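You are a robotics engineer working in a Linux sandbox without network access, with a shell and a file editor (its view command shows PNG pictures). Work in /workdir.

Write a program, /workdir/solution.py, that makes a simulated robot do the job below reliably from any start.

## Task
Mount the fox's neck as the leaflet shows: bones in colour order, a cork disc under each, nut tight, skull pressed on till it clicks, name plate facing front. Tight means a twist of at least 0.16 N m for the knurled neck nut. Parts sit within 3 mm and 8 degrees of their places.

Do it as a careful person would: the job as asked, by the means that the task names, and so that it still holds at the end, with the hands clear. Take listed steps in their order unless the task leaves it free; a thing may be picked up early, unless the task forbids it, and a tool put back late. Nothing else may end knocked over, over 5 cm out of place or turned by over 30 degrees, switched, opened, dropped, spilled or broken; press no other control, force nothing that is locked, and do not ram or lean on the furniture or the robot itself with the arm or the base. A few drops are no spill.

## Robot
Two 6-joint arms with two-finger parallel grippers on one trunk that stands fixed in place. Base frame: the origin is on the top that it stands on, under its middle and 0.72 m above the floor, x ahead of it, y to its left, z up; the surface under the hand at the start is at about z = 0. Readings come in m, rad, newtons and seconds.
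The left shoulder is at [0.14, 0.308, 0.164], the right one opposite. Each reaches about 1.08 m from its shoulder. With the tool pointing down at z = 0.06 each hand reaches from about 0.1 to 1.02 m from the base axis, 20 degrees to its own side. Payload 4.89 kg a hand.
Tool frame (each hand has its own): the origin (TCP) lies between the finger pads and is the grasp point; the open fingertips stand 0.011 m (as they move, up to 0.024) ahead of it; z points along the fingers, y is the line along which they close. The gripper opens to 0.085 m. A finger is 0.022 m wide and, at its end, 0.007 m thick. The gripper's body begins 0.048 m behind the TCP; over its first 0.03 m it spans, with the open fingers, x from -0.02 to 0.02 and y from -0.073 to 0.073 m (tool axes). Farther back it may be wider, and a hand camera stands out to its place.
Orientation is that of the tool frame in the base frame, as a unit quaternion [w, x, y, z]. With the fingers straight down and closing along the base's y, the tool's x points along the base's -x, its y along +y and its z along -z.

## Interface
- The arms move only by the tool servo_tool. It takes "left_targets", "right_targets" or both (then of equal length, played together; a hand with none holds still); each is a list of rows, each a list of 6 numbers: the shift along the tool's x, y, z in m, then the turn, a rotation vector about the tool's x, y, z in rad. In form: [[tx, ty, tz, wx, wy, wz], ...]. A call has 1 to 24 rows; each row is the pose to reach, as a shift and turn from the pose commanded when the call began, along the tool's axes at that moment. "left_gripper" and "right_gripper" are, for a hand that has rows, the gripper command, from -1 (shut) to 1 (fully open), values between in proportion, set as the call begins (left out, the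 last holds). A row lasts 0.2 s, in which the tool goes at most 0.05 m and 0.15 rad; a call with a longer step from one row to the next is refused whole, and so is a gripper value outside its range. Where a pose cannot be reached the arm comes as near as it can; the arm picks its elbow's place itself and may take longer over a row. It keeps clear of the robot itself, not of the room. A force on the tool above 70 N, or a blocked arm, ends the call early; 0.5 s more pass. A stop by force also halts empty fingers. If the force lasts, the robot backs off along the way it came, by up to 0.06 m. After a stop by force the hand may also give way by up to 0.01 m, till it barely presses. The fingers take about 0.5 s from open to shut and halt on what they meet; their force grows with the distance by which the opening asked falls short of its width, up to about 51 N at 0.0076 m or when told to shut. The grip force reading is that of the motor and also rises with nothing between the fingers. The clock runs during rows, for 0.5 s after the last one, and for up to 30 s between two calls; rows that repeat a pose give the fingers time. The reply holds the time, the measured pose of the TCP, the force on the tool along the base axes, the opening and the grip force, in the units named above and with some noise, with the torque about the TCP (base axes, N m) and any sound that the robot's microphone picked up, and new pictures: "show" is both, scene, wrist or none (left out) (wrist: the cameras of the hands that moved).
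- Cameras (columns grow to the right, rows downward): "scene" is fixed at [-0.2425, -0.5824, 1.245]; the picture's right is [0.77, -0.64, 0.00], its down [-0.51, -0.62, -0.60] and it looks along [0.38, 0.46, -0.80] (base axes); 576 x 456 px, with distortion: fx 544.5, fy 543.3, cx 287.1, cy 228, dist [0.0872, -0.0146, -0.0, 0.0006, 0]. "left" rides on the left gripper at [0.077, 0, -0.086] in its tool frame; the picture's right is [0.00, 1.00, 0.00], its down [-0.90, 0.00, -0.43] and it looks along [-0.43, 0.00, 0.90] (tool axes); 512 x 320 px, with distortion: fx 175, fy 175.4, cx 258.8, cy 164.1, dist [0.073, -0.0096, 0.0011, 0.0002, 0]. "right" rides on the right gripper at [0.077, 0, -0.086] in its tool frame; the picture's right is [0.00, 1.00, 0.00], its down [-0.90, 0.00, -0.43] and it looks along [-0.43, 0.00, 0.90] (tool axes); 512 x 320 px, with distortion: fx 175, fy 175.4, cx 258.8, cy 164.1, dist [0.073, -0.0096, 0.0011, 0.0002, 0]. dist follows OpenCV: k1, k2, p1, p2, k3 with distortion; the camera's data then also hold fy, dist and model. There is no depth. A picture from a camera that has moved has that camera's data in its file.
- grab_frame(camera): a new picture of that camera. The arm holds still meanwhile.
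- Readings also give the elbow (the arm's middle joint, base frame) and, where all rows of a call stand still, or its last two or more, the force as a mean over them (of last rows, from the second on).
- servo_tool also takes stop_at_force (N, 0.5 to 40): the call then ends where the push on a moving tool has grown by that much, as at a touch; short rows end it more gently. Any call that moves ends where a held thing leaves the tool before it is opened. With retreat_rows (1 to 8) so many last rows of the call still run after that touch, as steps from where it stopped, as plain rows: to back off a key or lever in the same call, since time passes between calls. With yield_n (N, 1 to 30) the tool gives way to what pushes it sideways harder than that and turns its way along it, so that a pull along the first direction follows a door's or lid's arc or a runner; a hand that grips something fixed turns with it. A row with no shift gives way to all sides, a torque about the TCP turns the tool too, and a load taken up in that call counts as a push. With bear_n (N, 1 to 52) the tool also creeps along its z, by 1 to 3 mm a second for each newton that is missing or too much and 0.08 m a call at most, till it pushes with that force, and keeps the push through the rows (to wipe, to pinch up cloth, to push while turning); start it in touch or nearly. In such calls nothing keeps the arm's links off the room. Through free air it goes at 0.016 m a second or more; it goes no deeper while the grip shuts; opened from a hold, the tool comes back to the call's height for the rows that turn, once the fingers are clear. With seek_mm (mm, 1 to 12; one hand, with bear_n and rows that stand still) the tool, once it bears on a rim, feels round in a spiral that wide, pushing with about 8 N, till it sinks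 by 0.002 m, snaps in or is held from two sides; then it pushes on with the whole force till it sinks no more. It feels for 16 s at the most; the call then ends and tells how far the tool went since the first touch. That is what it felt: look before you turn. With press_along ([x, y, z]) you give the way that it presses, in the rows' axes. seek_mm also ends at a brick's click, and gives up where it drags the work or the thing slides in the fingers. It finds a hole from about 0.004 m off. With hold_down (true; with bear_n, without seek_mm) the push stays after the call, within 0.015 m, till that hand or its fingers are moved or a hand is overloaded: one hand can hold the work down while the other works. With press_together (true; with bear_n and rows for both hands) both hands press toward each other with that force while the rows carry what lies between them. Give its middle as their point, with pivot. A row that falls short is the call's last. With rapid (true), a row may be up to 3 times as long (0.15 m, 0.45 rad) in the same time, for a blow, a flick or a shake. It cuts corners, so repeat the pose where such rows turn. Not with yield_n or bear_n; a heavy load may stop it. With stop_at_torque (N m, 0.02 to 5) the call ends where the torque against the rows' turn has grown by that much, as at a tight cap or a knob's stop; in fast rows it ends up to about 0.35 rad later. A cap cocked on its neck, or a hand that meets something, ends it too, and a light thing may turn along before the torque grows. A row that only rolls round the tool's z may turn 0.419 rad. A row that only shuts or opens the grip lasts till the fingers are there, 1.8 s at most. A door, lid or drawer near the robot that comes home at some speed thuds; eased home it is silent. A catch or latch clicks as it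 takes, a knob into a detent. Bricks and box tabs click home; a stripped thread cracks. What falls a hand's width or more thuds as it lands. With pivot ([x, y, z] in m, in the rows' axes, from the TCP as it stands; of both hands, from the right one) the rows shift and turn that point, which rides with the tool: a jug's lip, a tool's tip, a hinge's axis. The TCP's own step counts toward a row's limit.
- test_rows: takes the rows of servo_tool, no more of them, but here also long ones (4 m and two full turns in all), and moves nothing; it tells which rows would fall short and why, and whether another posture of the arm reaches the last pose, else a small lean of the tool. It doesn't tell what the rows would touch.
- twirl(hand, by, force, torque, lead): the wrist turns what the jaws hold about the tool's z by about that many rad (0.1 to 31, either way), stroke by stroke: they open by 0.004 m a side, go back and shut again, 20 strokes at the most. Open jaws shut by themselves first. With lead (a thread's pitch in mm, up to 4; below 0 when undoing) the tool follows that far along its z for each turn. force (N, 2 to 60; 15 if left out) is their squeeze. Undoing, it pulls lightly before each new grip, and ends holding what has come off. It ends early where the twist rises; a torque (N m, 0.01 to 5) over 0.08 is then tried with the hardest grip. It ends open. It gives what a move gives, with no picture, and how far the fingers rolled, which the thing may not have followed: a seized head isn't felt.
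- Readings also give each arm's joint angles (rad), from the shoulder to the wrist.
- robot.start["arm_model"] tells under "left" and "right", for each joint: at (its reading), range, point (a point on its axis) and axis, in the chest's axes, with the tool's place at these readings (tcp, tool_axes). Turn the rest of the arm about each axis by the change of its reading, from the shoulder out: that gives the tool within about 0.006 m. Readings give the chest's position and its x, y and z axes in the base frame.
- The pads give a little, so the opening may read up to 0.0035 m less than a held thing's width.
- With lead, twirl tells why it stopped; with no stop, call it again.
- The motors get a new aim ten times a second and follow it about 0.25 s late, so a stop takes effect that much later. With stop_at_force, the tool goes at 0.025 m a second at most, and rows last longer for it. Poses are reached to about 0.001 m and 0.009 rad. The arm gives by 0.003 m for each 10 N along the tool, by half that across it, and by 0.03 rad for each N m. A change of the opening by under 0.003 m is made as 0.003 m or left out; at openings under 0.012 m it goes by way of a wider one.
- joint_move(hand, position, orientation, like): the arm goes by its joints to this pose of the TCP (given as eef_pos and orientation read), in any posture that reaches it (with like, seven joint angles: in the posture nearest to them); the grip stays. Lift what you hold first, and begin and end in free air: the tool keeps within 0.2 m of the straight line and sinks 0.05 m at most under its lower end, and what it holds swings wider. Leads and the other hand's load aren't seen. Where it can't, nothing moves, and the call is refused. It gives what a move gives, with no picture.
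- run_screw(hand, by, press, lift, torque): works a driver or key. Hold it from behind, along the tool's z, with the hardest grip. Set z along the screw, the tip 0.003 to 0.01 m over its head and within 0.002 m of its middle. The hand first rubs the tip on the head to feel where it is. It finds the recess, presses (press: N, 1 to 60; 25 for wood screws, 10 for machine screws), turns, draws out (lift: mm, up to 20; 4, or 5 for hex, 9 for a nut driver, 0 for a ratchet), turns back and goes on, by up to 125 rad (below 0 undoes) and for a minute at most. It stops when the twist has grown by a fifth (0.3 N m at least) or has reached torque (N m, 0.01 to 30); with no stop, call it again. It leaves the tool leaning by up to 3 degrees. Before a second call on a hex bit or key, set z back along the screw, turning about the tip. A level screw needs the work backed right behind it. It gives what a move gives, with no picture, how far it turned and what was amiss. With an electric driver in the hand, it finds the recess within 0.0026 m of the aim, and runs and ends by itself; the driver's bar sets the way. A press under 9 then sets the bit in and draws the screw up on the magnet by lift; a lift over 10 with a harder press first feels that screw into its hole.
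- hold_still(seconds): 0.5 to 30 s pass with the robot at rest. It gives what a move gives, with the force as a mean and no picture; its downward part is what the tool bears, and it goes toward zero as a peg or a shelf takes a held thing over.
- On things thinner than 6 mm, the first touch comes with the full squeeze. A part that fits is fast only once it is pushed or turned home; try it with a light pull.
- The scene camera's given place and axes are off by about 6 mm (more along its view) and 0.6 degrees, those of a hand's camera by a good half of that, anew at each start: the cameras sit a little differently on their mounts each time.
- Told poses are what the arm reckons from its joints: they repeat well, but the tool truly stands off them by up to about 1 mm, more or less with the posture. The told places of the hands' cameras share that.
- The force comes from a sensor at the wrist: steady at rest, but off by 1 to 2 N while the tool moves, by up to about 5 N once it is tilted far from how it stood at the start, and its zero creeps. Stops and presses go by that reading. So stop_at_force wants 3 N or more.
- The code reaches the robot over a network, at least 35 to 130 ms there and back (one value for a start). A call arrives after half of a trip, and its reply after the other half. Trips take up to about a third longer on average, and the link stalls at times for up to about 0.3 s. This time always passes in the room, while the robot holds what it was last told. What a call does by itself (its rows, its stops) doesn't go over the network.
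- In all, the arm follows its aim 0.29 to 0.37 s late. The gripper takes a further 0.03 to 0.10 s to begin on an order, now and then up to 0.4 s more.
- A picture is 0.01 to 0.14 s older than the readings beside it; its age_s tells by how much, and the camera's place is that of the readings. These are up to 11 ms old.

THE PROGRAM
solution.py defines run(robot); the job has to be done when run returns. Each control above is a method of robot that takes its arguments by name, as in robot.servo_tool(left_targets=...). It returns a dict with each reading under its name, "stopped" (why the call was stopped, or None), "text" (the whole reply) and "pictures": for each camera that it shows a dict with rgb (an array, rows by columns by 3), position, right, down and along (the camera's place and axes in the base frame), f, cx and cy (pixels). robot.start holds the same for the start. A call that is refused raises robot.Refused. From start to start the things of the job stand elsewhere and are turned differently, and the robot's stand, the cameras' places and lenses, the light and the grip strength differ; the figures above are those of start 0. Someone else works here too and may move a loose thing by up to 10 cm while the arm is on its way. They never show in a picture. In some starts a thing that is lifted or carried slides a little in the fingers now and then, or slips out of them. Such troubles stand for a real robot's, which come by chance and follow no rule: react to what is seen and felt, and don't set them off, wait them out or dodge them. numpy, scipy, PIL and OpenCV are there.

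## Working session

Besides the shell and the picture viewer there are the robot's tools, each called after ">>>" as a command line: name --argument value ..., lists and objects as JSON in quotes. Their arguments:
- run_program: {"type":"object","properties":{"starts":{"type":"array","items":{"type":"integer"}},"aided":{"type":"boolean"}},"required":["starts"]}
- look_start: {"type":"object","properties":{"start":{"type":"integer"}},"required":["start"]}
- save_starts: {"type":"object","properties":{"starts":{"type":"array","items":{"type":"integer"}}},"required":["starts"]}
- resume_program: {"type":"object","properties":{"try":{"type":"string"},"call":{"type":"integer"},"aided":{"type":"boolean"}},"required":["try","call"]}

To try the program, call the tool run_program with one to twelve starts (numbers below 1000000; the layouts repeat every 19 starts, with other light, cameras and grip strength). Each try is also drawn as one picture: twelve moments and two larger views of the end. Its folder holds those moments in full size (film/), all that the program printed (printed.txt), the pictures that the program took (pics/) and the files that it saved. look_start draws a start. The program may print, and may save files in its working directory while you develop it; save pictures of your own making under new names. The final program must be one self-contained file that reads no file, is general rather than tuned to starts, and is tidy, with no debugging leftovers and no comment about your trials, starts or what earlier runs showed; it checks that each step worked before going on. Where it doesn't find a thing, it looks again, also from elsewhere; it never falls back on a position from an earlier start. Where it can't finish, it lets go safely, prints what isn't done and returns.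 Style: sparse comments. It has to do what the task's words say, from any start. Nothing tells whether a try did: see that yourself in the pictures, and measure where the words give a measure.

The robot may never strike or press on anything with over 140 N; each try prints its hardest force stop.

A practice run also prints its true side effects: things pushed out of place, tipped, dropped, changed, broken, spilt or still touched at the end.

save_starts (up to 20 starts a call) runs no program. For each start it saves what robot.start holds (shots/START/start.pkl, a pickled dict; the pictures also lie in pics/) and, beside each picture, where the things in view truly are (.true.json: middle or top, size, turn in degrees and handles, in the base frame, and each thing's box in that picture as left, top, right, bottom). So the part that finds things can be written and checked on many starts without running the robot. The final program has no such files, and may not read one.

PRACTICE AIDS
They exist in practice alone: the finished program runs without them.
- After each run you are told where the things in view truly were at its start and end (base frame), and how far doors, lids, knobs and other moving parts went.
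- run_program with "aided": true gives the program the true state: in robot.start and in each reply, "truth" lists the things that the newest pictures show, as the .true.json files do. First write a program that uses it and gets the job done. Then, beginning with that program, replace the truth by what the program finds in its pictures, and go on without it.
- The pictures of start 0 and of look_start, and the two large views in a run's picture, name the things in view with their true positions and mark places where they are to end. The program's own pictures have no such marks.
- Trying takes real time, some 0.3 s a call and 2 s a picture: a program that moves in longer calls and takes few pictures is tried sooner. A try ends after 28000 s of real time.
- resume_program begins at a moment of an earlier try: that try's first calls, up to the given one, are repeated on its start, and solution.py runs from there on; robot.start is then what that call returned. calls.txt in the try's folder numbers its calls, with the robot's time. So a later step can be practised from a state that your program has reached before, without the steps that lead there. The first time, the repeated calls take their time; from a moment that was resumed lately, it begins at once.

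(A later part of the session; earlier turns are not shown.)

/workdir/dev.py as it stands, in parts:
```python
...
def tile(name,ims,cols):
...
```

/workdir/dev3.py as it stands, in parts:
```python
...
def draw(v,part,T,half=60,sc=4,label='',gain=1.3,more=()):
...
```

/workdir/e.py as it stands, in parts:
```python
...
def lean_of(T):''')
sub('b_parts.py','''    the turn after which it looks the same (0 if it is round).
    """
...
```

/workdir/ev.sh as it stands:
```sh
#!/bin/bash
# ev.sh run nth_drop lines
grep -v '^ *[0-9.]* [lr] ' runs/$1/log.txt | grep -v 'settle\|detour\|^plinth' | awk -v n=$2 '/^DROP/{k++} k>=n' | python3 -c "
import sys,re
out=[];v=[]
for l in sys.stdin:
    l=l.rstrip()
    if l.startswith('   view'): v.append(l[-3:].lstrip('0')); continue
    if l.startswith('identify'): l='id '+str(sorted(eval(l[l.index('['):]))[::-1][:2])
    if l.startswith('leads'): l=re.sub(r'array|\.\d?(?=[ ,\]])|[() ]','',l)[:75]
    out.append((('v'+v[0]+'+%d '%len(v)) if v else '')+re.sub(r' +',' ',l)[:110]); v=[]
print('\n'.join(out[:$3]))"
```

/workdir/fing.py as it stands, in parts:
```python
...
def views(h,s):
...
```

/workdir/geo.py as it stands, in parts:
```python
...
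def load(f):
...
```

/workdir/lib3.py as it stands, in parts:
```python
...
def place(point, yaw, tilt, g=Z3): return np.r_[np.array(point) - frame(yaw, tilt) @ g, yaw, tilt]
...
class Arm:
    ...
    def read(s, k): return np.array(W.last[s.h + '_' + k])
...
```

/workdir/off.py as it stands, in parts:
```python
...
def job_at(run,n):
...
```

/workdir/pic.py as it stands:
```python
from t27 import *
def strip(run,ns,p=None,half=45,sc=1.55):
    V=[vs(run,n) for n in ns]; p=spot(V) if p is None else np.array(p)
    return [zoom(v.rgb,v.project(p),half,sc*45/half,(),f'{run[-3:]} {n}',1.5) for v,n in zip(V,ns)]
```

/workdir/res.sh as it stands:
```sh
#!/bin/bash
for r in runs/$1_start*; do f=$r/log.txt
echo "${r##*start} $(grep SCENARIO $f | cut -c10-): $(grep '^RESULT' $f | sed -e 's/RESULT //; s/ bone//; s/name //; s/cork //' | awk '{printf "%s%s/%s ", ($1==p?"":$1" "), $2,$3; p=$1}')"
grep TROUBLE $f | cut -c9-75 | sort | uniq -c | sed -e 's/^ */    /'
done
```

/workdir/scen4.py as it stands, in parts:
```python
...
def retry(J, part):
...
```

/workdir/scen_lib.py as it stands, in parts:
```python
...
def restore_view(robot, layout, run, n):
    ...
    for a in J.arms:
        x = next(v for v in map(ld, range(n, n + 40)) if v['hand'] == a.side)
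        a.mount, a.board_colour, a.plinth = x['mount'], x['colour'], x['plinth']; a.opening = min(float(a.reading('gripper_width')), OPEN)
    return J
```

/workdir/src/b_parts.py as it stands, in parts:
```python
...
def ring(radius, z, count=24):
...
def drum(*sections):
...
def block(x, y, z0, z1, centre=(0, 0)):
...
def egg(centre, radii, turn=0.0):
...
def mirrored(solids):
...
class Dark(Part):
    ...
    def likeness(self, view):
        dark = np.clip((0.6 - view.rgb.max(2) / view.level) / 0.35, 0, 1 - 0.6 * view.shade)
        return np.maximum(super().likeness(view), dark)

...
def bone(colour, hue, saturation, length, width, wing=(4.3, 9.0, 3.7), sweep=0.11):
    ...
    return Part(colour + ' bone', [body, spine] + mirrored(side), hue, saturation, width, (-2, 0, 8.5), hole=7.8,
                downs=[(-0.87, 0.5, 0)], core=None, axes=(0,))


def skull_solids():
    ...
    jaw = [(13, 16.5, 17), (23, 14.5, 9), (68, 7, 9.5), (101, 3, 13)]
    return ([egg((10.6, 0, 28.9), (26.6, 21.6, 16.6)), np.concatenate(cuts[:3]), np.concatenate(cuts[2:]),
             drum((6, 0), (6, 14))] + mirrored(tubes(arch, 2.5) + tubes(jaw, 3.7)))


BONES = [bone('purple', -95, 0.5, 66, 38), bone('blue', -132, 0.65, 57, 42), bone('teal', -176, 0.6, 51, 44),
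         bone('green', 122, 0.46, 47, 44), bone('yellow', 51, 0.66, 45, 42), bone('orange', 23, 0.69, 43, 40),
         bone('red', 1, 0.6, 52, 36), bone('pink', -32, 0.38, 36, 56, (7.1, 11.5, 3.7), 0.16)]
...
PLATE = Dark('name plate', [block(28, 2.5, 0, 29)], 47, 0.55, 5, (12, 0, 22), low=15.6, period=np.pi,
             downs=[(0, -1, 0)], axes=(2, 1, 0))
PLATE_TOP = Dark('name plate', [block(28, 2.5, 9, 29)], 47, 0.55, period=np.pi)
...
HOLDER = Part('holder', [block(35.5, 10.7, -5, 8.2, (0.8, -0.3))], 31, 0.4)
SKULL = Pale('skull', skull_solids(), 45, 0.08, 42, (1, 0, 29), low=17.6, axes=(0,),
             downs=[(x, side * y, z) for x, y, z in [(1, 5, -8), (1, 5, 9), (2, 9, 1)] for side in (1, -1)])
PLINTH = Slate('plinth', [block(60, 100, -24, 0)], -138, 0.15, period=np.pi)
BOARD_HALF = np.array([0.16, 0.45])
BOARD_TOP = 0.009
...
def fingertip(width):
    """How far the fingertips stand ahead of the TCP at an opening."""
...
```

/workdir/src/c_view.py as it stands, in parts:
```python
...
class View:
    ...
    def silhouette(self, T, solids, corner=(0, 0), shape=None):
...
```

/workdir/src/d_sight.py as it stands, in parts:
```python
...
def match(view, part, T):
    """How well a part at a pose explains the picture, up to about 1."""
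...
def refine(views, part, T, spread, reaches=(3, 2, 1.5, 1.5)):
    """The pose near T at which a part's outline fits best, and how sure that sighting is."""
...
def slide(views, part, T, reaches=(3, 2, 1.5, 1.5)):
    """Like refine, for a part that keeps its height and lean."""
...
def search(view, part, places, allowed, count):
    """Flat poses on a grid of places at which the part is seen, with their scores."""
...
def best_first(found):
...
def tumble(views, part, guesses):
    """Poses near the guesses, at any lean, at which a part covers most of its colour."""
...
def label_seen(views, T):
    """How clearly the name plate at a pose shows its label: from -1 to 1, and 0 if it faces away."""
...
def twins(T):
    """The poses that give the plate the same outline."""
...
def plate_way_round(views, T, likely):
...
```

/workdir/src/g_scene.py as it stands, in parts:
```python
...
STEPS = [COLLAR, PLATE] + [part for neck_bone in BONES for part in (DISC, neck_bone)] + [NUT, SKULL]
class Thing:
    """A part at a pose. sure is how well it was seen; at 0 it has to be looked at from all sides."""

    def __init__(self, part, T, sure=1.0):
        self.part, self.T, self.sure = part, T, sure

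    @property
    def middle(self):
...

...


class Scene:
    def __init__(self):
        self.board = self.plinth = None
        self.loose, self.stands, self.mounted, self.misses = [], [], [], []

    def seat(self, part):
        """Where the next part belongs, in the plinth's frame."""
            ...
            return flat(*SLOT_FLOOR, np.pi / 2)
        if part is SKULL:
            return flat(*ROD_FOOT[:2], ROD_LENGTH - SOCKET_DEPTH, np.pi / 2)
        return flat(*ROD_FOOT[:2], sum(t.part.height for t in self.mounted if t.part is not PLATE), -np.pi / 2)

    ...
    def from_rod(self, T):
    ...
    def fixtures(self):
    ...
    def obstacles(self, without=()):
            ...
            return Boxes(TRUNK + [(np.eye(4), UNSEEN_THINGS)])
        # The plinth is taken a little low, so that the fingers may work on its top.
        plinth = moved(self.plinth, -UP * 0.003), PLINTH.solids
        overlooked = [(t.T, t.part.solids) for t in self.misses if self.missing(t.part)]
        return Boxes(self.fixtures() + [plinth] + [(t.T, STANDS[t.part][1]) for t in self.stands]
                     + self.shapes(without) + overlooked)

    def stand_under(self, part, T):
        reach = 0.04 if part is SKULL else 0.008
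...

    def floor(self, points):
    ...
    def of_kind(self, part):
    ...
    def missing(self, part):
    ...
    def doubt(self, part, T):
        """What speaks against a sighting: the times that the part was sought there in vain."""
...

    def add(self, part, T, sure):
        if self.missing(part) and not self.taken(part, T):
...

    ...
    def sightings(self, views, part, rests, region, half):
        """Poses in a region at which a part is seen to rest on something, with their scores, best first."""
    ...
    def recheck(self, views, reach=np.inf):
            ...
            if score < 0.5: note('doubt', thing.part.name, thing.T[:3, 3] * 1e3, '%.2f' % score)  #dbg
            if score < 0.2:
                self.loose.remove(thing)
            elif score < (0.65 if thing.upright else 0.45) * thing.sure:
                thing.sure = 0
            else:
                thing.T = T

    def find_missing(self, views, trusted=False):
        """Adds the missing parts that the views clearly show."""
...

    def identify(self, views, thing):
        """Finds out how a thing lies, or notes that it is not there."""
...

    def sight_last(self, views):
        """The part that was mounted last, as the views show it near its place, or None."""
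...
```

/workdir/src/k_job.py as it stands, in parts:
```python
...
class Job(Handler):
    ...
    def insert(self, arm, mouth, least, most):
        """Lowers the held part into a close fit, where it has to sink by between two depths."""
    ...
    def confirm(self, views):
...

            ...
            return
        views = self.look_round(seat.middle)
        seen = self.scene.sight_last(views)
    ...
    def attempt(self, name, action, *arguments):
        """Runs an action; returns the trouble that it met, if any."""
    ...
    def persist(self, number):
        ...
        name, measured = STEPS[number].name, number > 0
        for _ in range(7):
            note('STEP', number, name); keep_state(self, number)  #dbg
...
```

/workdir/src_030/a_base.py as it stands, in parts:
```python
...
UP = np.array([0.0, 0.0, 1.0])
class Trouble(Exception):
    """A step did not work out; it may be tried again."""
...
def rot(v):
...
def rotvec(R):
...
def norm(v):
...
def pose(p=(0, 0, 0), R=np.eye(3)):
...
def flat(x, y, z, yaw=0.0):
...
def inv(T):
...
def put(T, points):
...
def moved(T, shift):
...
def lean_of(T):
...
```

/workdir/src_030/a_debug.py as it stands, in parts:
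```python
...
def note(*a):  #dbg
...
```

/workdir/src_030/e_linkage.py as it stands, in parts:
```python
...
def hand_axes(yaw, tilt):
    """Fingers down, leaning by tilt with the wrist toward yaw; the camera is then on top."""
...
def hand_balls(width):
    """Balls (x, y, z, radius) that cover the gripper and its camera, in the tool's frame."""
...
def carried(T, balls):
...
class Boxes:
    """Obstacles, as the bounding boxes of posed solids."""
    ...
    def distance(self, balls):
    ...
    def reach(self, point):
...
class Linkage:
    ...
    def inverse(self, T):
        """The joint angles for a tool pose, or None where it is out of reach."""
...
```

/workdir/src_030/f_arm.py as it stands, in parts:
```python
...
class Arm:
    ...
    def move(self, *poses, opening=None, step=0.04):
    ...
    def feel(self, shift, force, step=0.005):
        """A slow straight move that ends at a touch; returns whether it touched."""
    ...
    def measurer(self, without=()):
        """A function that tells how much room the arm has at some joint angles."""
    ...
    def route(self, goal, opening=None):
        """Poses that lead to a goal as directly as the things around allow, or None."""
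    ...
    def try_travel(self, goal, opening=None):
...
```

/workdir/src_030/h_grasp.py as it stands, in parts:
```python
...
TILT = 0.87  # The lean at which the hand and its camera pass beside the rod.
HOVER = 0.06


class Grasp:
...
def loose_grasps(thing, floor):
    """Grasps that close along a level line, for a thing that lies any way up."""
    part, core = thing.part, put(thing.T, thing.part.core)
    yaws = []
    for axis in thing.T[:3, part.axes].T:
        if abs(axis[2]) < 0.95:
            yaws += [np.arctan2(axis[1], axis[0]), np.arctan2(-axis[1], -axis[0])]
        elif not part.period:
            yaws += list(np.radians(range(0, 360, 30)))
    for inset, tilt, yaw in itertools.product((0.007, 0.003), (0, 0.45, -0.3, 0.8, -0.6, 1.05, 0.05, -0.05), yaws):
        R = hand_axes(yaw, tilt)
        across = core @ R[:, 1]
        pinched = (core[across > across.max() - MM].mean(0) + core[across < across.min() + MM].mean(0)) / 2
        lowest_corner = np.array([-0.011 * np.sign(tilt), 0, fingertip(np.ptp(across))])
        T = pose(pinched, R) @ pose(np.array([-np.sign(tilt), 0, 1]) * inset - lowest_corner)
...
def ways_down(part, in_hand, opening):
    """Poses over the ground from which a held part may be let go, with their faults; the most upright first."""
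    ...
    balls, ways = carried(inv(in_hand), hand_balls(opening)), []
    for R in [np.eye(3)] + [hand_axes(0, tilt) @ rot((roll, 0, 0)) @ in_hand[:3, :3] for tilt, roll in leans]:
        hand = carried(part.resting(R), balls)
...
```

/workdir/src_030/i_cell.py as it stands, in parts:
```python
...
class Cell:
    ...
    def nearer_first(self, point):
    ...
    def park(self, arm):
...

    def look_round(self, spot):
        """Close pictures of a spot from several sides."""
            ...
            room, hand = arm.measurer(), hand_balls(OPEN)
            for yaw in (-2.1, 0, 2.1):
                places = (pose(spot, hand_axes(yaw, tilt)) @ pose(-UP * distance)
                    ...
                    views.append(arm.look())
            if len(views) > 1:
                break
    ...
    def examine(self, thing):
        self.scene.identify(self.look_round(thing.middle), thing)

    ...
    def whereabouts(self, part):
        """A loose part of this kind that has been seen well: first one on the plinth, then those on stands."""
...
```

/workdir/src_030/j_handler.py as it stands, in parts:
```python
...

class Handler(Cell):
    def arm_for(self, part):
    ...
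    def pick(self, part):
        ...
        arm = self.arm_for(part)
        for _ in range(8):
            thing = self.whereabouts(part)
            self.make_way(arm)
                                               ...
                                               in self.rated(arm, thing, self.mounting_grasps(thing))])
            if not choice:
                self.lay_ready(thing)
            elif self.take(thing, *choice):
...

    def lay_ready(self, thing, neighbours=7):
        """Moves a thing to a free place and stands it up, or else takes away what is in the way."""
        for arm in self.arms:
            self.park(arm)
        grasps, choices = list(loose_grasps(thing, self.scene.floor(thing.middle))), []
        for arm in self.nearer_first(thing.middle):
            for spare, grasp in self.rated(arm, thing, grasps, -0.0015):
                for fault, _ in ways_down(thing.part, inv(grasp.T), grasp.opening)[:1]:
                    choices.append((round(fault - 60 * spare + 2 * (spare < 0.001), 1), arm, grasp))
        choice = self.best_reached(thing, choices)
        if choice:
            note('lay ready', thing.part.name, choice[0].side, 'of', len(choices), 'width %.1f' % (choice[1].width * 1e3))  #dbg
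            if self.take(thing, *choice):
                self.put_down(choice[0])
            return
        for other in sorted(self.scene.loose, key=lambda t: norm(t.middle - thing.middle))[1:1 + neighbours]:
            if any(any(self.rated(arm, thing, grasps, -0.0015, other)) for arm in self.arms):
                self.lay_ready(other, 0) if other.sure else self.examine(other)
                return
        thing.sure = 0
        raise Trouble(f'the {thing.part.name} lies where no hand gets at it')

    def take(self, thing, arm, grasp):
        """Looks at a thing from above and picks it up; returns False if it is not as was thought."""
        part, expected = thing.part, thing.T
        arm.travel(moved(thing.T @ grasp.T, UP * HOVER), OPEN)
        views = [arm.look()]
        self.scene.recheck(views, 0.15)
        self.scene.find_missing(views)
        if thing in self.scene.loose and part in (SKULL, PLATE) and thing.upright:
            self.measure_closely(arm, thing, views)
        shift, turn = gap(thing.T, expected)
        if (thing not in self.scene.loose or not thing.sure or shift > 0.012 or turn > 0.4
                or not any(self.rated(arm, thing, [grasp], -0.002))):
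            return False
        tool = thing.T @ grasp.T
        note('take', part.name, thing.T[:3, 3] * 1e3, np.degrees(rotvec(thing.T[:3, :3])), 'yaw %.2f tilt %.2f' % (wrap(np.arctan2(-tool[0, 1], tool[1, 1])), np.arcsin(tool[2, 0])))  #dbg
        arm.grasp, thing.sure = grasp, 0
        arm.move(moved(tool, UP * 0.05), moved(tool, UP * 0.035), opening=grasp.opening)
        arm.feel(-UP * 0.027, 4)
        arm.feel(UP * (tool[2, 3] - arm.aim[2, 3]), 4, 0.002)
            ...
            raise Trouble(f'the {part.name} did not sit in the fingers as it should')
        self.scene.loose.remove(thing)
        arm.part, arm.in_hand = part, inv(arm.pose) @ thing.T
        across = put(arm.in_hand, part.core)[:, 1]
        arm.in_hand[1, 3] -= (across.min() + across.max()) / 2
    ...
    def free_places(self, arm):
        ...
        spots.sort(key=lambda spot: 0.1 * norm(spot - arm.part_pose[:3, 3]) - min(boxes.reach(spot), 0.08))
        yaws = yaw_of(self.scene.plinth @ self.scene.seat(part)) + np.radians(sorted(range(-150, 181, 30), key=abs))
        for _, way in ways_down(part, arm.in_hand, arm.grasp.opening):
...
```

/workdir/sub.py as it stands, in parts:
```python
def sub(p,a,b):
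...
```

View /workdir/v/c.png

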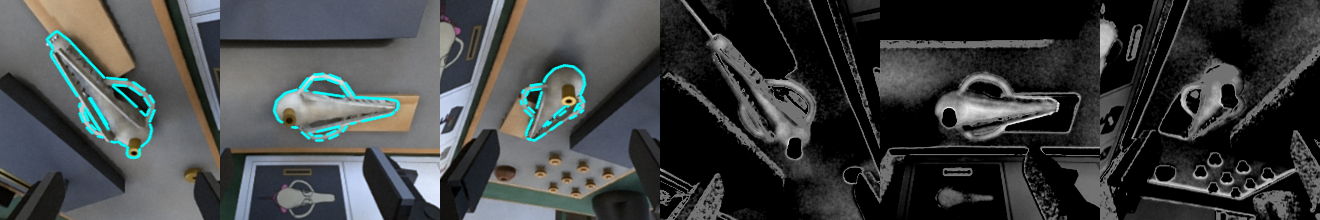

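```bash
cd /workdir && cp -r src src_031 && python3 - <<'E'
from sub import sub
# shapes
sub('b_parts.py','''    return ([egg((10.6, 0, 28.9), (26.6, 21.6, 16.6)), np.concatenate(cuts[:3]), np.concatenate(cuts[2:]),
             drum((6, 0), (6, 14))] + mirrored(''','''    return ([egg((10.6, 0, 28.9), (26.6, 21.6, 16.6)), drum((6, 0), (6, 14)), np.concatenate(cuts[:3]),
             np.concatenate(cuts[2:])] + mirrored(''')
sub('b_parts.py','''low=17.6, axes=(0,),
             downs=[(x, side * y, z)''','''low=17.6, core=2, axes=(0, 1),
             downs=[(1, 0, 9)] + [(x, side * y, z)''')
sub('b_parts.py','core=None, axes=(0,))','core=None, axes=(0, 1))')
sub('b_parts.py','''        dark = np.clip((0.6 - view.rgb.max(2) / view.level) / 0.35, 0, 1 - 0.6 * view.shade)''','''        green = np.maximum(view.rgb[..., 1] - view.rgb[..., 0], 0)
        dark = np.clip((0.6 - (view.rgb.max(2) + green) / view.level) / 0.35, 0, 1 - 0.6 * view.shade)''')
# grasps
sub('h_grasp.py','''    yaws = []
    for axis in thing.T[:3, part.axes].T:
        if abs(axis[2]) < 0.95:
            yaws += [np.arctan2(axis[1], axis[0]), np.arctan2(-axis[1], -axis[0])]
        elif not part.period:
            yaws += list(np.radians(range(0, 360, 30)))
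    for inset, tilt, yaw in itertools.product((0.007, 0.003), (0, 0.45, -0.3, 0.8, -0.6, 1.05, 0.05, -0.05), yaws):
''','''    axes = [axis for axis in thing.T[:3, part.axes].T if abs(axis[2]) < (0.8 if part.period else 0.95)]
    yaws = [np.arctan2(y, x) + turn for x, y, _ in axes[:3 if part is PLATE else 1] for turn in (0, np.pi)]
    tilts = (0, 0.45, -0.3, 0.8, -0.7, 1.05, 0.05, -0.05)
    for inset, tilt, yaw in itertools.product((0.007, 0.003), tilts, yaws or ALL_ROUND):
''')
sub('h_grasp.py','''        lowest_corner = np.array(''','''        if part is SKULL:
            pinched -= thing.T[:3, 0] * (put(inv(thing.T), pinched) - part.grip)[0]  # behind the cheek arches
        lowest_corner = np.array(''')
sub('h_grasp.py','''HOVER = 0.06
''','''HOVER = 0.06
ALL_ROUND = np.radians(sorted(range(-150, 181, 30), key=abs))
''')
sub('h_grasp.py','''    for R in [np.eye(3)] + [hand_axes(''','''    upright = [np.eye(3)] * bool(in_hand[2, 2] < -np.cos(TILT + 0.05))
    for R in upright + [hand_axes(''')
sub('j_handler.py',''' + np.radians(sorted(range(-150, 181, 30), key=abs))''',''' + ALL_ROUND''')
# obstacles
sub('g_scene.py','''        # The plinth is taken a little low, so that the fingers may work on its top.
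        plinth = moved(self.plinth, -UP * 0.003), PLINTH.solids
        overlooked = [(t.T, t.part.solids) for t in self.misses if self.missing(t.part)]
        return Boxes(self.fixtures() + [plinth] + [''','''        # The plinth and the board are taken a little low, so that the fingers may work on their tops.
        bases = [(moved(self.plinth, -UP * 0.003), PLINTH.solids)]
        if any(t and not self.floor(t.middle) for t in without):
            bases.append((self.board, [block(*BOARD_HALF, -BOARD_TOP, -0.002)]))
        overlooked = [(t.T, t.part.solids) for t in self.misses if self.missing(t.part)]
        return Boxes(self.fixtures() + bases + [''')
sub('g_scene.py','''self.loose, self.stands, self.mounted, self.misses = [], [], [], []''','''self.loose, self.stands, self.mounted, self.misses, self.balks = [], [], [], [], []''')
sub('g_scene.py','''    def add(self, part, T, sure):''','''    def balked(self, thing):
        """How often a hand has failed to get a thing away from where it lies."""
        return sum(norm(spot - thing.middle) < 0.012 for spot in self.balks)

    def add(self, part, T, sure):''')
# glare
sub('g_scene.py','''            if score < 0.2:
                self.loose.remove(thing)
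            elif score < (0.65 if thing.upright else 0.45) * thing.sure:
                thing.sure = 0
            else:
                thing.T = T''','''            if score < 0.2 and not thing.examined:
                self.loose.remove(thing)
            elif score > max((0.65 if thing.upright else 0.45) * thing.sure, 0.2):
                thing.T = T
            elif thing.examined < 2:
                thing.sure = 0''')
sub('g_scene.py','''    """A part at a pose. sure is how well it was seen; at 0 it has to be looked at from all sides."""

    def __init__(self, part, T, sure=1.0):
        self.part, self.T, self.sure = part, T, sure
''','''    """A part at a pose. sure is how well it was seen; at 0 it has to be examined from all sides.

    examined counts the times that this has shown it at its present place.
    """

    def __init__(self, part, T, sure=1.0):
        self.part, self.T, self.sure, self.examined = part, T, sure, 0
''')
import re
s=open('src/g_scene.py').read()
a=s.index('    def identify('); b=s.index('    def sight_last(')
s=s[:a]+'''    def likely_poses(self, views, thing):
        """Poses near a thing's last place that fit the views, with their scores."""
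        part = thing.part
        guesses = [T for _, T in self.sightings(views, part, part.rests, flat(*thing.middle), (0.05, 0.05))[:8]]
        guesses += [thing.T] * bool(thing.middle[2] > 0.08)
        # Glare or other things spoil some of the views.
        clear = sorted(views, key=lambda view: -max([0] + [match(view, part, T) for T in guesses]))[:3]
        shapes = [PLATE_TOP if part is PLATE and self.stand_under(part, T) else part for T in guesses]
        fits = [slide(clear, shape, T, (5, 3, 2, 1.5))[::-1] for shape, T in zip(shapes, guesses)]
        if not any(score > 0.75 for score, _ in fits):
            starts = [U for T in guesses for U in twins(T)] if part is PLATE else guesses
            askew = [refine(clear, part, T, [0.006] * 3 + [0.3] * 3, (9, 7, 5, 4, 3, 2, 1.5)) for T in guesses]
            askew += [refine(clear, part, T, [0.0003] * 3 + [0.01] * 3, (2, 1.5)) for T in tumble(clear, part, starts)]
            fits += [(score - 0.06, T) for T, score in askew
                     if put(T, part.points)[:, 2].min() > self.floor(put(T, part.points)).min() - 0.003]
        if part is PLATE:
            fits = [(score, plate_way_round(views, T, thing.T)) for score, T in fits]
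            fits = [(score + 0.3 * label_seen(views, T) + (0.15 if self.stand_under(part, T) else -0.04), T)
                    for score, T in fits]
        note('identify', part.name, [(round(float(s), 2), int(np.degrees(lean_of(T)))) for s, T in fits])  #dbg
        return best_first((score - self.doubt(part, T), T) for score, T in fits)

    def identify(self, views, thing):
        """Finds out how a thing lies, or notes that it is not there."""
        self.loose = [t for t in self.loose if t is not thing]
        for score, T in self.likely_poses(views, thing):
            if score > 0.42 and self.add(thing.part, T, score):
                found = self.loose[-1]
                found.examined = 1 + thing.examined * (norm(found.middle - thing.middle) < 0.005)
                return
        self.misses.append(thing)
        self.find_missing(views)

'''+s[b:]
open('src/g_scene.py','w').write(s)
sub('i_cell.py','for yaw in (-2.1, 0, 2.1):','for yaw in np.linspace(-2.1, 2.1, count):')
sub('i_cell.py','def look_round(self, spot):','def look_round(self, spot, count):')
sub('i_cell.py','if len(views) > 1:','if len(views) > count / 2:')
sub('i_cell.py','self.look_round(thing.middle)','self.look_round(thing.middle, 5)')
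sub('k_job.py','self.look_round(seat.middle)','self.look_round(seat.middle, 3)')
# handling
s=open('src/j_handler.py').read()
a=s.index('    def lay_ready('); b=s.index('    def take(')
s=s[:a]+'''    def lay_ready(self, thing, neighbours=7):
        """Moves a thing to a free place and stands it up, or else drags it clear or takes away what is in the way."""
        for arm in self.arms:
            self.park(arm)
        grasps, choices = list(loose_grasps(thing, self.scene.floor(thing.middle))), []
        for arm in self.nearer_first(thing.middle):
            for spare, grasp in self.rated(arm, thing, grasps, -0.0015):
                for fault, _ in ways_down(thing.part, inv(grasp.T), grasp.opening)[:1]:
                    choices.append((round(fault - 60 * spare + CRAMPED * (spare < 0.002), 1), arm, grasp))
        cramped = not self.best_reached(thing, [choice for choice in choices if choice[0] < CRAMPED / 2])
        if cramped != self.scene.balked(thing) % 2 and self.drag(thing):
            return
        choice = self.best_reached(thing, choices)
        if choice:
            note('lay ready', thing.part.name, choice[0].side, 'of', len(choices), 'width %.1f' % (choice[1].width * 1e3))  #dbg
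            if self.take(thing, *choice):
                self.put_down(choice[0])
            return
        for other in sorted(self.scene.loose, key=lambda t: norm(t.middle - thing.middle))[1:1 + neighbours]:
            if any(any(self.rated(arm, thing, grasps, -0.0015, other)) for arm in self.arms):
                self.lay_ready(other, 0) if other.sure else self.examine(other)
                return
        thing.sure = 0
        if not self.drag(thing):
            raise Trouble(f'the {thing.part.name} lies where no hand gets at it')

    def drag(self, thing):
        """Draws a thing toward the open with the shut fingertips on its top; returns whether a hand got there."""
        if self.scene.stand_under(thing.part, thing.T) or self.scene.from_rod(thing.T) < 0.01:
            return False
        boxes, points = self.scene.obstacles([thing]), np.insert(put(thing.T, thing.part.points), 3, 0, 1)
        way = max(ring(0.04, 0), key=lambda w: sum(min(boxes.distance(carried(pose(share * w), points)), 0.02)
                                                   for share in (0.1, 0.2, 0.35, 0.6, 1)))
        body = put(thing.T, thing.part.solids[0])
        top = np.r_[body.mean(0)[:2], body[:, 2].max()]
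        depth = top[2] - body[:, 2].mean() + 0.002
        for tilt, ahead, arm in itertools.product((0, 0.45, TILT), (0, 0.15), self.nearer_first(top)):
            room, tip = arm.measurer([thing]), np.array([-0.011 * bool(tilt), 0, fingertip(0)])
            for yaw in np.arctan2(way[1], way[0]) + np.pi / 2 + ALL_ROUND:
                tool = pose(top + ahead * way, hand_axes(yaw, tilt)) @ pose(-tip)
                path = [arm.linkage.inverse(moved(tool, shift)) for shift in (UP * 0.015, 0 * way, way / 2, way)]
                if all(room(q, hand_balls(0)) > 0.002 for q in path) and arm.try_travel(moved(tool, UP * HOVER), 0):
                    note('drag', thing.part.name, arm.side, top * 1e3, way * 1e3, tilt)  #dbg
                    self.scene.balks.append(thing.middle)
                    if arm.feel(-UP * (HOVER - 0.008), 4) or arm.feel(-UP * (0.008 + depth), 4, 0.0015):
                        arm.feel(way, 12)
                    thing.T, thing.sure = moved(thing.T, way / 2), 0
                    arm.move(moved(arm.aim, UP * HOVER), step=0.02)
                    return True
        return False

'''+s[b:]
open('src/j_handler.py','w').write(s)
sub('j_handler.py','''class Handler(Cell):''','''CRAMPED = 10


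class Handler(Cell):''')
sub('j_handler.py','''        arm.grasp, thing.sure = grasp, 0
''','''        arm.grasp, thing.sure = grasp, 0
        self.scene.balks.append(thing.middle)
''')
sub('j_handler.py','''        self.scene.loose.remove(thing)
        arm.part,''','''        self.scene.loose.remove(thing)
        self.scene.balks.clear()
        arm.part,''')
sub('j_handler.py','''            if not choice:
                self.lay_ready(thing)''','''            if not choice or self.scene.balked(thing) > 1:
                self.lay_ready(thing)''')
sub('j_handler.py','''        for _ in range(8):
            thing = self.whereabouts(part)''','''        for _ in range(10):
            thing = self.whereabouts(part)''')
sub('k_job.py','for _ in range(7):','for _ in range(9):')
E
python3 - <<'E' 2>&1 | head -30
from off import *
for run,ns,part in [('031_start115',[50,51,52],BONES[1]),('031_start117',[21,22,23],SKULL),('031_start117',[39,40,41],SKULL),('031_start115',[117,118,119],BONES[3]),('031_start119',[129,130,131],BONES[7]),('031_start116',[144,145,146],PLATE),('031_start116',[159,160,161],PLATE),('028_start108',[1,2,3],PLATE)]:
    try: J,t,V=found(run,ns,part)
    except IndexError: print(run,ns,'not found'); continue
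    G=list(loose_grasps(t,J.scene.floor(t.middle))); print(run[-3:],part.name,'%.2f lean %.0f'%(t.sure,np.degrees(lean_of(t.T))),len(G),[len(list(J.rated(a,t,G,0.002))) for a in J.arms],end=' ')
    for a in J.arms: a.try_travel=(lambda a:lambda g,o=None:bool(a.route(g,o)))(a); a.feel=a.move=lambda *k,**kw:True
    dev.note=lambda *a:print(*a,end=' '); t0=time.time(); print(J.drag(t),'%.1f'%(time.time()-t0)); dev.note=lambda *a:None
E
```

```text
115 blue bone 0.78 lean 92 32 [6, 26] drag blue bone right [257.63 -96.05  30.86] [-38.64  10.35   0.  ] 0 True 0.6
031_start117 [21, 22, 23] not found
031_start117 [39, 40, 41] not found
115 green bone 0.70 lean 0 34 [0, 0] drag green bone right [331.44  -0.99  26.  ] [ 20.   -34.64   0.  ] 0 True 0.3
119 pink bone 0.73 lean 37 32 [0, 0] drag pink bone right [317.01  -3.63  38.53] [-10.35 -38.64   0.  ] 0 True 0.3
116 name plate 0.48 lean 67 44 [3, 0] drag name plate left [140.   184.1   13.87] [-40.   0.   0.] 0.45 True 0.2
116 name plate 0.84 lean 90 32 [2, 0] drag name plate left [136.72 180.34   5.  ] [-40.   0.   0.] 0.45 True 0.2
028_start108 [1, 2, 3] not found
```

```bash
cd /workdir && python3 - <<'E' 2>&1 | head -30
from off import *
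ims=[]
for run,ns,part in [('031_start117',[21,22,23],SKULL),('031_start117',[39,40,41],SKULL),('031_start117',[32,33,34],SKULL),('028_start108',[1,2,3],PLATE)]:
    J=job_at(run,ns[-1]); V=[vs(run,n) for n in ns]; s=J.scene; s.misses=[]; s.loose=[t for t in s.loose if t.part is not part]
    F=s.likely_poses(V,Thing(part,flat(*spot(V)),0)); print((spot(V)*1e3).round(),len(s.mounted),[(round(float(a),2),int(np.degrees(lean_of(T)))) for a,T in F[:4]],(Thing(part,F[0][1]).middle*1e3).round())
    T=F[0][1]
    if part is SKULL:
        T0=np.array([[-0.04,1,0.07,0.417],[1,0.05,-0.07,0.103+.01*(ns[0]>21)],[-0.08,0.07,-0.99,0.055],[0,0,0,1]]); T0[:3,:3]=rot(rotvec(T0[:3,:3]))
        T,sc=refine(V,part,T0,[0.006] * 3 + [0.3] * 3, (9, 7, 5, 4, 3, 2, 1.5)); print('  true',round(sc,2),[round(float(match(v,part,T)),2) for v in V])
        for v in V:
            m=cv2.erode(v.silhouette(T,SKULL.solids[:1])&v.free,np.ones((3,3)))>0
            print('   warm',np.percentile((v.saturation*np.cos(v.hue-SKULL.hue))[m],[10,50,90]),'bright',np.percentile(v.rgb.min(2)[m]/v.level,[10,50,90]))
        ims+=[draw(v,part,T,100,.7,'',1.4) for v in V]
tile('c',ims,9)
E
```

```text
[354. 134.  37.] 0 [(0.34, 96), (0.31, 55), (0.26, 96), (0.26, 98)] [525. 106.  52.]
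  true 0.35 [0.17, 0.01, 0.37]
   warm [-0.07  0.06  0.14] bright [0.5  0.81 1.08]
   warm [-0.1  -0.02  0.39] bright [0.36 0.87 1.09]
   warm [-0.07  0.03  0.48] bright [0.4  0.87 1.4 ]
[417. 124.  42.] 0 [(0.38, 177), (0.31, 173), (0.29, 0), (0.25, 0)] [418. 121.  33.]
  true 0.44 [0.48, -0.06, 0.57]
   warm [-0.    0.09  0.19] bright [0.45 0.9  1.31]
   warm [-0.09 -0.03  0.25] bright [0.48 0.95 1.16]
   warm [-0.03  0.12  0.45] bright [0.37 0.84 1.4 ]
[418. 112.  25.] 0 [(0.47, 177), (0.31, 0), (0.31, 173), (0.27, 150)] [418. 122.  33.]
  true 0.53 [0.41, 0.57, 0.5]
   warm [-0.01  0.09  0.19] bright [0.37 0.75 1.07]
   warm [-0.05  0.05  0.51] bright [0.44 1.21 1.51]
   warm [-0.03  0.12  0.62] bright [0.2  0.75 1.26]
[246. 110.  39.] 2 [(0.76, 0), (0.63, 5), (0.6, 10), (0.5, 166)] [224. 110.  23.]
```

View /workdir/v/c.png

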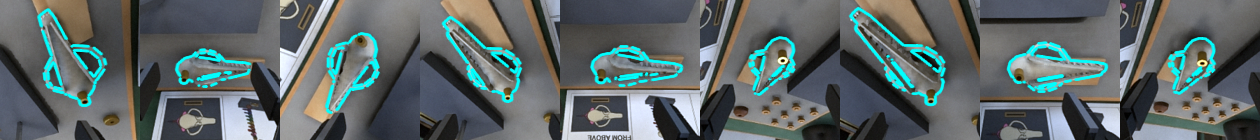

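```bash
cd /workdir && python3 - <<'E'
from sub import sub
sub('j_handler.py','''        boxes, points = self.scene.obstacles([thing]), np.insert(put(thing.T, thing.part.points), 3, 0, 1)
        way = max(ring(0.04, 0), key=lambda w: sum(min(boxes.distance(carried(pose(share * w), points)), 0.02)
                                                   for share in (0.1, 0.2, 0.35, 0.6, 1)))
        body = put(thing.T, thing.part.solids[0])
''','''        way, body = self.scene.way_out(thing), put(thing.T, thing.part.solids[0])
''')
sub('g_scene.py','''    def stand_under(''','''    def way_out(self, thing):
        """The level shift that gets a thing clear of its neighbours soonest, and keeps it within easy reach."""
        boxes, points = self.obstacles([thing]), np.insert(put(thing.T, thing.part.points), 3, 0, 1)

        def merit(way):
            room = [min(boxes.distance(carried(pose(share * way), points)), 0.015) for share in (0.1, 0.2, 0.35, 0.6, 1)]
            outside = np.abs(put(inv(self.board), thing.middle + way)[:2]) - BOARD_HALF + 0.02
            return np.mean(room) - 0.1 * max(outside.max(), 0)

        return max(ring(0.04, 0), key=merit)

    def stand_under(''')
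E
head -3 runs/031_start115/calls.txt | cut -c1-100; cat > mkres.py <<'E'
import sys,re,json,os
tab=json.load(open('res.json')) if os.path.exists('res.json') else {}
for a in sys.argv[1:]:
    run,k,more=(a.split(':')+['0'])[:3]; L=open(f'runs/{run}/log.txt').read().split('\n')
    i=[j for j,l in enumerate(L) if l.startswith('DROP')][int(k)-1]; name=L[i][5:L[i].index('[')-1]
    t=float(L[i+2].split()[0]); v=int(next(l for l in L[i:] if l.startswith('   view'))[-3:])
    C=[l for l in open(f'runs/{run}/calls.txt')]
    c=min((l for l in C if re.search(r'([\d.]+) s',l)),key=lambda l:abs(float(re.search(r'([\d.]+) s',l).group(1))-t))
    print(run,name,t,v,c[:50].strip()); tab[str(t)]=(run,v,name,int(more))
json.dump(tab,open('res.json','w'))
E
python3 mkres.py 031_start115:11:3 031_start119:11:3 031_start116:3:2 031_start117:1:2
cat > scen5.py <<'E'
def run(robot):
    import json
    tab = json.load(open('/workdir/res.json')); t = min(tab, key=lambda k: abs(float(k) - robot.start['time_s'])); r, v, name, more = tab[t]
    J = restore_view(robot, int(r.split('start')[1]) % 19, r, v); J.one_disc = True; part = next(p for p in STEPS if p.name == name); t0 = J.reply['time_s']; note('SCENARIO', r, t, t0)
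    home = J.scene.of_kind(part)[-1].T[:3, 3].copy(); home[:2] += 2 * (home[:2] - (0.3, 0.08)); note('DROP', name, home * 1e3)
    k = retry(J, part); note('RESULT', name, k, '%.0f' % (J.reply['time_s'] - t0))
    for _ in range(more if k else 0):
        t0 = J.reply['time_s']; J.attempt('drop', drop, J, part, home, np.random.default_rng(int(t0)))
        k = retry(J, part); note('RESULT', name, k, '%.0f' % (J.reply['time_s'] - t0))
        if not k: break
E
python3 - <<'E'
s=open('/workdir/scen_lib.py').read()
s=s.replace("x = next(v for v in map(ld, range(n, n + 40)) if v['hand'] == a.side)","x = next(v for v in map(ld, [k for k in [*range(n, n + 40), *range(n, 0, -1)] if os.path.exists(f'/workdir/runs/{run}/v{k:03d}.pkl')]) if v['hand'] == a.side)")
s=s.replace("x['colour'], x['plinth'];","x['colour'], x['plinth'] if x['plinth'] is not None else s.plinth;")
open('/workdir/scen_lib.py','w').write(s)
E
ls shots | tr '\n' ' '; ./build.sh "scen_lib.py scen4.py scen5.py"
```

```text
1 1.3 s servo_tool
2 2.5 s servo_tool
3 4.7 s servo_tool
031_start115 green bone 1265.9 117 530 1265.9 s servo_tool
031_start119 pink bone 1336.1 118 571 1336.1 s servo_tool
031_start116 name plate 1055.2 131 422 1055.2 s servo_tool
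031_start117 skull 158.4 21 65 158.4 s servo_tool
0 1 10 11 12 13 14 15 16 17 18 2 3 4 5 6 7 8 9 2205 solution.py
```

>>> resume_program --try "031_start117" --call 65 --aided true

```text
start 117: the program ran to its end; ended at 1280 s after 291 calls; force stops 0; side effects: none; picture: runs/032_start117/film.png
truly, at the start (base frame, m): slate plinth middle [0.29, 0.11, 0.126], turned -90.0 degrees; wooden collar middle [0.399, 0.375, 0.018], turned 3.0 degrees; cork disc middle [0.22, 0.275, 0.02], turned -90.0 degrees; purple neck bone middle [0.367, -0.401, 0.018], turned -90.0 degrees; cork disc middle [0.22, 0.335, 0.02], turned -90.0 degrees; blue neck bone middle [0.291, -0.308, 0.018], turned -90.0 degrees; cork disc middle [0.22, 0.395, 0.02], turned -90.0 degrees; teal neck bone middle [0.443, -0.305, 0.018], turned -90.0 degrees; cork disc middle [0.28, 0.275, 0.02], turned -90.0 degrees; green neck bone middle [0.215, -0.303, 0.018], turned -90.0 degrees; cork disc middle [0.28, 0.335, 0.02], turned -90.0 degrees; yellow neck bone middle [0.38, -0.296, 0.018], turned 76.0 degrees; cork disc middle [0.28, 0.395, 0.02], turned -90.0 degrees; orange neck bone middle [0.215, -0.389, 0.018], turned -90.0 degrees; cork disc middle [0.34, 0.275, 0.02], turned -90.0 degrees; red neck bone middle [0.215, -0.206, 0.018], turned -90.0 degrees
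truly, at the end (base frame, m): slate plinth middle [0.29, 0.11, 0.126], turned -90.0 degrees; wooden collar middle [0.399, 0.375, 0.018], turned 3.0 degrees; cork disc middle [0.22, 0.275, 0.02], turned -90.0 degrees; purple neck bone middle [0.367, -0.401, 0.018], turned -90.0 degrees; cork disc middle [0.22, 0.335, 0.02], turned -90.0 degrees; blue neck bone middle [0.291, -0.308, 0.018], turned -90.0 degrees; cork disc middle [0.22, 0.395, 0.02], turned -90.0 degrees; teal neck bone middle [0.443, -0.305, 0.018], turned -90.0 degrees; green neck bone middle [0.215, -0.303, 0.018], turned -90.0 degrees; cork disc middle [0.28, 0.335, 0.02], turned -90.0 degrees; yellow neck bone middle [0.38, -0.296, 0.018], turned 76.0 degrees; cork disc middle [0.28, 0.395, 0.02], turned -90.0 degrees; orange neck bone middle [0.215, -0.389, 0.018], turned -90.0 degrees; red neck bone middle [0.215, -0.206, 0.018], turned -90.0 degrees; cork disc middle [0.34, 0.335, 0.02], turned -90.0 degrees; pink neck bone middle [0.291, -0.386, 0.018], turned -90.0 degrees
```

>>> resume_program --try "031_start115" --call 530 --aided true

```text
start 115: the program ran to its end; ended at 3093 s after 667 calls; force stops 0; side effects: none; picture: runs/033_start115/film.png
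truly, at the start (base frame, m): slate plinth middle [0.29, 0.11, 0.126], turned -90.0 degrees; wooden collar middle [0.454, 0.299, 0.018], turned -108.0 degrees; cork disc middle [0.22, 0.275, 0.02], turned -90.0 degrees; purple neck bone middle [0.367, -0.401, 0.018], turned -90.0 degrees; cork disc middle [0.22, 0.335, 0.02], turned -90.0 degrees; blue neck bone middle [0.291, -0.308, 0.018], turned -90.0 degrees; cork disc middle [0.22, 0.395, 0.02], turned -90.0 degrees; teal neck bone middle [0.443, -0.305, 0.018], turned -90.0 degrees; cork disc middle [0.28, 0.275, 0.02], turned -90.0 degrees; green neck bone middle [0.215, -0.303, 0.018], turned -90.0 degrees; cork disc middle [0.28, 0.335, 0.02], turned -90.0 degrees; yellow neck bone middle [0.367, -0.302, 0.018], turned -90.0 degrees; cork disc middle [0.28, 0.395, 0.02], turned -90.0 degrees; orange neck bone middle [0.215, -0.389, 0.018], turned -90.0 degrees; cork disc middle [0.34, 0.275, 0.02], turned -90.0 degrees; red neck bone middle [0.215, -0.206, 0.018], turned -90.0 degrees
truly, at the end (base frame, m): slate plinth middle [0.29, 0.11, 0.126], turned -90.0 degrees; wooden collar middle [0.454, 0.299, 0.018], turned -108.0 degrees; cork disc middle [0.22, 0.275, 0.02], turned -90.0 degrees; purple neck bone middle [0.321, -0.103, 0.018], turned -48.0 degrees; blue neck bone middle [0.262, -0.094, 0.037], turned 21.0 degrees; teal neck bone middle [0.416, -0.127, 0.018], turned -120.0 degrees; cork disc middle [0.28, 0.275, 0.02], turned -90.0 degrees; green neck bone middle [0.328, -0.014, 0.018], turned -105.0 degrees; cork disc middle [0.28, 0.335, 0.02], turned -90.0 degrees; yellow neck bone middle [0.367, -0.302, 0.018], turned -90.0 degrees; cork disc middle [0.28, 0.395, 0.02], turned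 -90.0 degrees; orange neck bone middle [0.215, -0.389, 0.018], turned -90.0 degrees; cork disc middle [0.34, 0.275, 0.02], turned -90.0 degrees; red neck bone middle [0.215, -0.206, 0.018], turned -90.0 degrees; cork disc middle [0.34, 0.335, 0.02], turned -90.0 degrees; pink neck bone middle [0.291, -0.386, 0.018], turned -90.0 degrees
```

```bash
cd /workdir; ./res.sh 032; ./res.sh 033; ./ev.sh 032_start117 1 34 | grep -v '^found\|^lay'; echo;  ./ev.sh 033_start115 1 22 | grep -v '^id\|^lay'
```

```text
117 031_start117 158.4 158.4: skull 3/330 0/791 
    2 it slipped out of the fingers 
    1 the fingers met something on the way to the skull 
    2 the skull did not sit in the fingers as it should 
    1 the skull was not found 
115 031_start115 1265.9 1265.9: green 0/1827 
    4 the green bone could not be picked up 
DROP skull [469.5 211.4 9. ]
v1+5 id [(0.39, 96), (0.36, 20)]
v6+4 found skull [418.6 98.7 9. ] yaw 93 lean 0 sure 0.00
v10+5 id [(0.5, 174), (0.49, 174)]
v15+1 take skull [416.3 103.5 55.2] [121. 125.6 0.1] yaw -1.54 tilt 1.05
TROUBLE it slipped out of the fingers
v16+5 id [(0.51, 172), (0.48, 173)]
v21+1 take skull [414.4 100.4 54.8] [119.1 124.9 2.6] yaw -1.53 tilt 1.05
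put down skull [283.2 -94.1 64.9] yaw 168 lean 44
TROUBLE it slipped out of the fingers
v22+5 id [(0.77, 0), (0.77, 0)]
v27+2 measured closely 0.86
take skull [284.7 -7.5 27.6] [ 0.1 -0.4 116.3] yaw -1.11 tilt 0.00
v29+1 in hand skull [ 0.2 0.1 -0.1] [ 0.2 -0.6 -0.3] 0.68
RESULT skull 3 330
DROP skull [350.2 90.6 245.2]
v30+5 id [(0.62, 150), (0.56, 151)]
v35+1 take skull [472.4 73.2 53.1] [-100.6 -127.4 38.1] yaw -1.31 tilt 0.80
TROUBLE the fingers met something on the way to the skull
v36+5 id [(0.63, 150), (0.6, 150)]
drag skull left [456.9 76.6 44.7] [ -0. -40. 0.] 0
v41+5 id [(0.55, 150), (0.54, 150)]
v46+1 take skull [471.7 71.9 53.1] [-106. -121.5 36.9] yaw -1.41 tilt 1.05
TROUBLE the skull did not sit in the fingers as it should

DROP green bone [ 374.7 -152.2 9. ]
v1+5 id [(0.82, 0), (0.42, 90)]
found green bone [331.7 -0.4 9. ] yaw -105 lean 0 sure 0.82
drag green bone right [331.7 -0.4 26. ] [ 20. -34.6 0. ] 0
v6+5 id [(0.75, 3), (0.75, 0)]
found green bone [331. -0.4 10.4] yaw -103 lean 3 sure 0.75
v11+1 drag green bone right [331.3 -1.2 27.9] [ 20. -34.6 0. ] 0
v12+5 id [(0.78, 0), (0.34, 90)]
found green bone [331.9 -0.7 9. ] yaw -105 lean 0 sure 0.78
drag green bone right [331.9 -0.7 26. ] [ 20. -34.6 0. ] 0
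v17+5 id [(0.79, 0), (0.24, 90)]
found green bone [331.6 0.3 9. ] yaw -104 lean 0 sure 0.79
drag green bone right [331.6 0.3 26. ] [ 20. -34.6 0. ] 0
v22+5 id [(0.78, 0), (0.23, 90)]
found green bone [331.6 0.1 9. ] yaw -104 lean 0 sure 0.78
drag green bone right [331.6 0.1 26. ] [ 20. -34.6 0. ] 0
v27+5 id [(0.8, 0), (0.24, 90)]
found green bone [331.7 -0.2 9. ] yaw -104 lean 0 sure 0.80
drag green bone right [331.7 -0.2 26. ] [ 20. -34.6 0. ] 0
v32+5 id [(0.76, 0), (0.31, 90)]
found green bone [332.2 -0.8 9. ] yaw -105 lean 0 sure 0.76
```

```bash
cd /workdir && awk '/^drag green/{f=1} f{print; if(++k>4) exit}' runs/033_start115/log.txt | cut -c1-330; awk '/^drag skull/{f=1} f{print; if(++k>4) exit}' runs/032_start117/log.txt | cut -c1-130;  ./ev.sh 032_start117 2 34 | grep -v '^found\|^lay' | sed -n '9,16p'; awk '/^take skull \[471.7/{f=1} f{print; if(++k>4) exit}' runs/032_start117/log.txt | cut -c1-130; awk '/^take skull \[416.3/{f=1} f{print; if(++k>5) exit}' runs/032_start117/log.txt | cut -c1-200 | tail -2; awk '/^put down skull \[283/{f=1} f{print; if(++k>2) exit}' runs/032_start117/log.txt | cut -c1-200
```

```text
drag green bone right [331.7  -0.4  26. ] [ 20.  -34.6   0. ] 0
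1308.2 r 12 T [331.5  -0.5  57.6] e [-0.1  0.2 -0.3] F [-1.4 -1.1  1.2] w 0.0 4
1310.6 r 14 T [331.7  -0.9  49.6] e [ 0.1 -0.2 10.2] F [-1.  -0.4  1.1] w 0.0 4 stopped in row 9 (right hand): the force on the tool changed by as much as was asked; the commanded pose now lies on the row's line, as far along as the tool got
1313.4 r 10 T [351.2 -35.4  49.7] e [-0.4 -0.1  0.1] F [-1.4  0.4  0.2] w 0.0 12
1315.2 r 5 T [351.1 -35.7 109.5] e [-0.5 -0.4 -0.1] F [-1.1 -0.9 -0.5] w 0.0
drag skull left [456.9  76.6  44.7] [ -0. -40.   0.] 0
 616.8 l 12 T [457.3  76.5  80. ] e [ 0.3 -0.2  3.3] F [1.2 0.4 0.5] w 0.0 4 stopped in row 12 (left hand): the force on the tool 
 619.6 l 10 T [457.5  36.4  80.1] e [ 0.5 -0.3  0.1] F [0.8 0.5 0.2] w 0.0 12
 621.4 l 5 T [457.4  36.6 140.1] e [ 0.4 -0.1  0.1] F [1.4 0.2 0.4] w 0.0
 626.3 l 17 T [471.1  69.  113.8] e [ 0.4 -0.2  0. ] F [ 1.1 -0.4 -0.1] w 85.3
TROUBLE the skull did not sit in the fingers as it should
v47+5 id [(0.61, 150), (0.6, 150)]
drag skull left [458. 77.9 44.7] [ -0. -40. 0.] 0
v52+5 id [(0.58, 165), (0.58, 165)]
v57+1 take skull [443.9 79.5 56.9] [133. 101.1 -11. ] yaw -1.85 tilt 0.80
TROUBLE the skull did not sit in the fingers as it should
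v58+5 id [(0.52, 167), (0.52, 167)]
v63+4 leads[0.52,[444,79,57],0.43,[318,-466,57],0,[465,141,48],0,[441,76,9],0.38,
take skull [471.7  71.9  53.1] [-106.  -121.5   36.9] yaw -1.41 tilt 1.05
 677.6 l 3 T [459.5  55.2  79.6] e [-0.6 -0.2  0.1] F [ 0.1 -1.4 -0.1] w 67.2
 679.8 l 7 T [459.7  55.1  53.1] e [-0.2 -0.2  0.5] F [ 0.3 -0.9  0.5] w 67.2 4
 681.8 l 6 T [459.8  54.7  45. ] e [-0.1 -0.6  0.5] F [-0.5 -2.5  0.9] w 67.2 4
 683.6 l 3 T [459.8  54.6  45.2] e [-0.1 -0.7  0.7] F [ 0.2 -2.2  1.9] w 34.9
 314.3 l 3 T [418.7  91.7  37.6] e [-0.1  0.3  0.2] F [-0.3 -0.9  0.6] w 39.9
 317.0 l 8 P [416.2 103.1 114.9] e [ 0.   0.  -0.2] F [ 0.3 -1.5 -0.2] w 35.9 stopped in row 8 (left hand): the held thing left the tool; the commanded pose is now the measured one
put down skull [283.2 -94.1  64.9] yaw 168 lean 44
detour 7 [283.6 -86.8 145.2]
 393.8 l 21 P [387.6 -21.2 416.2] e [ 0.3 -0.2  0.3] F [ 1.5 -0.3 -0.7] w 39.3
```

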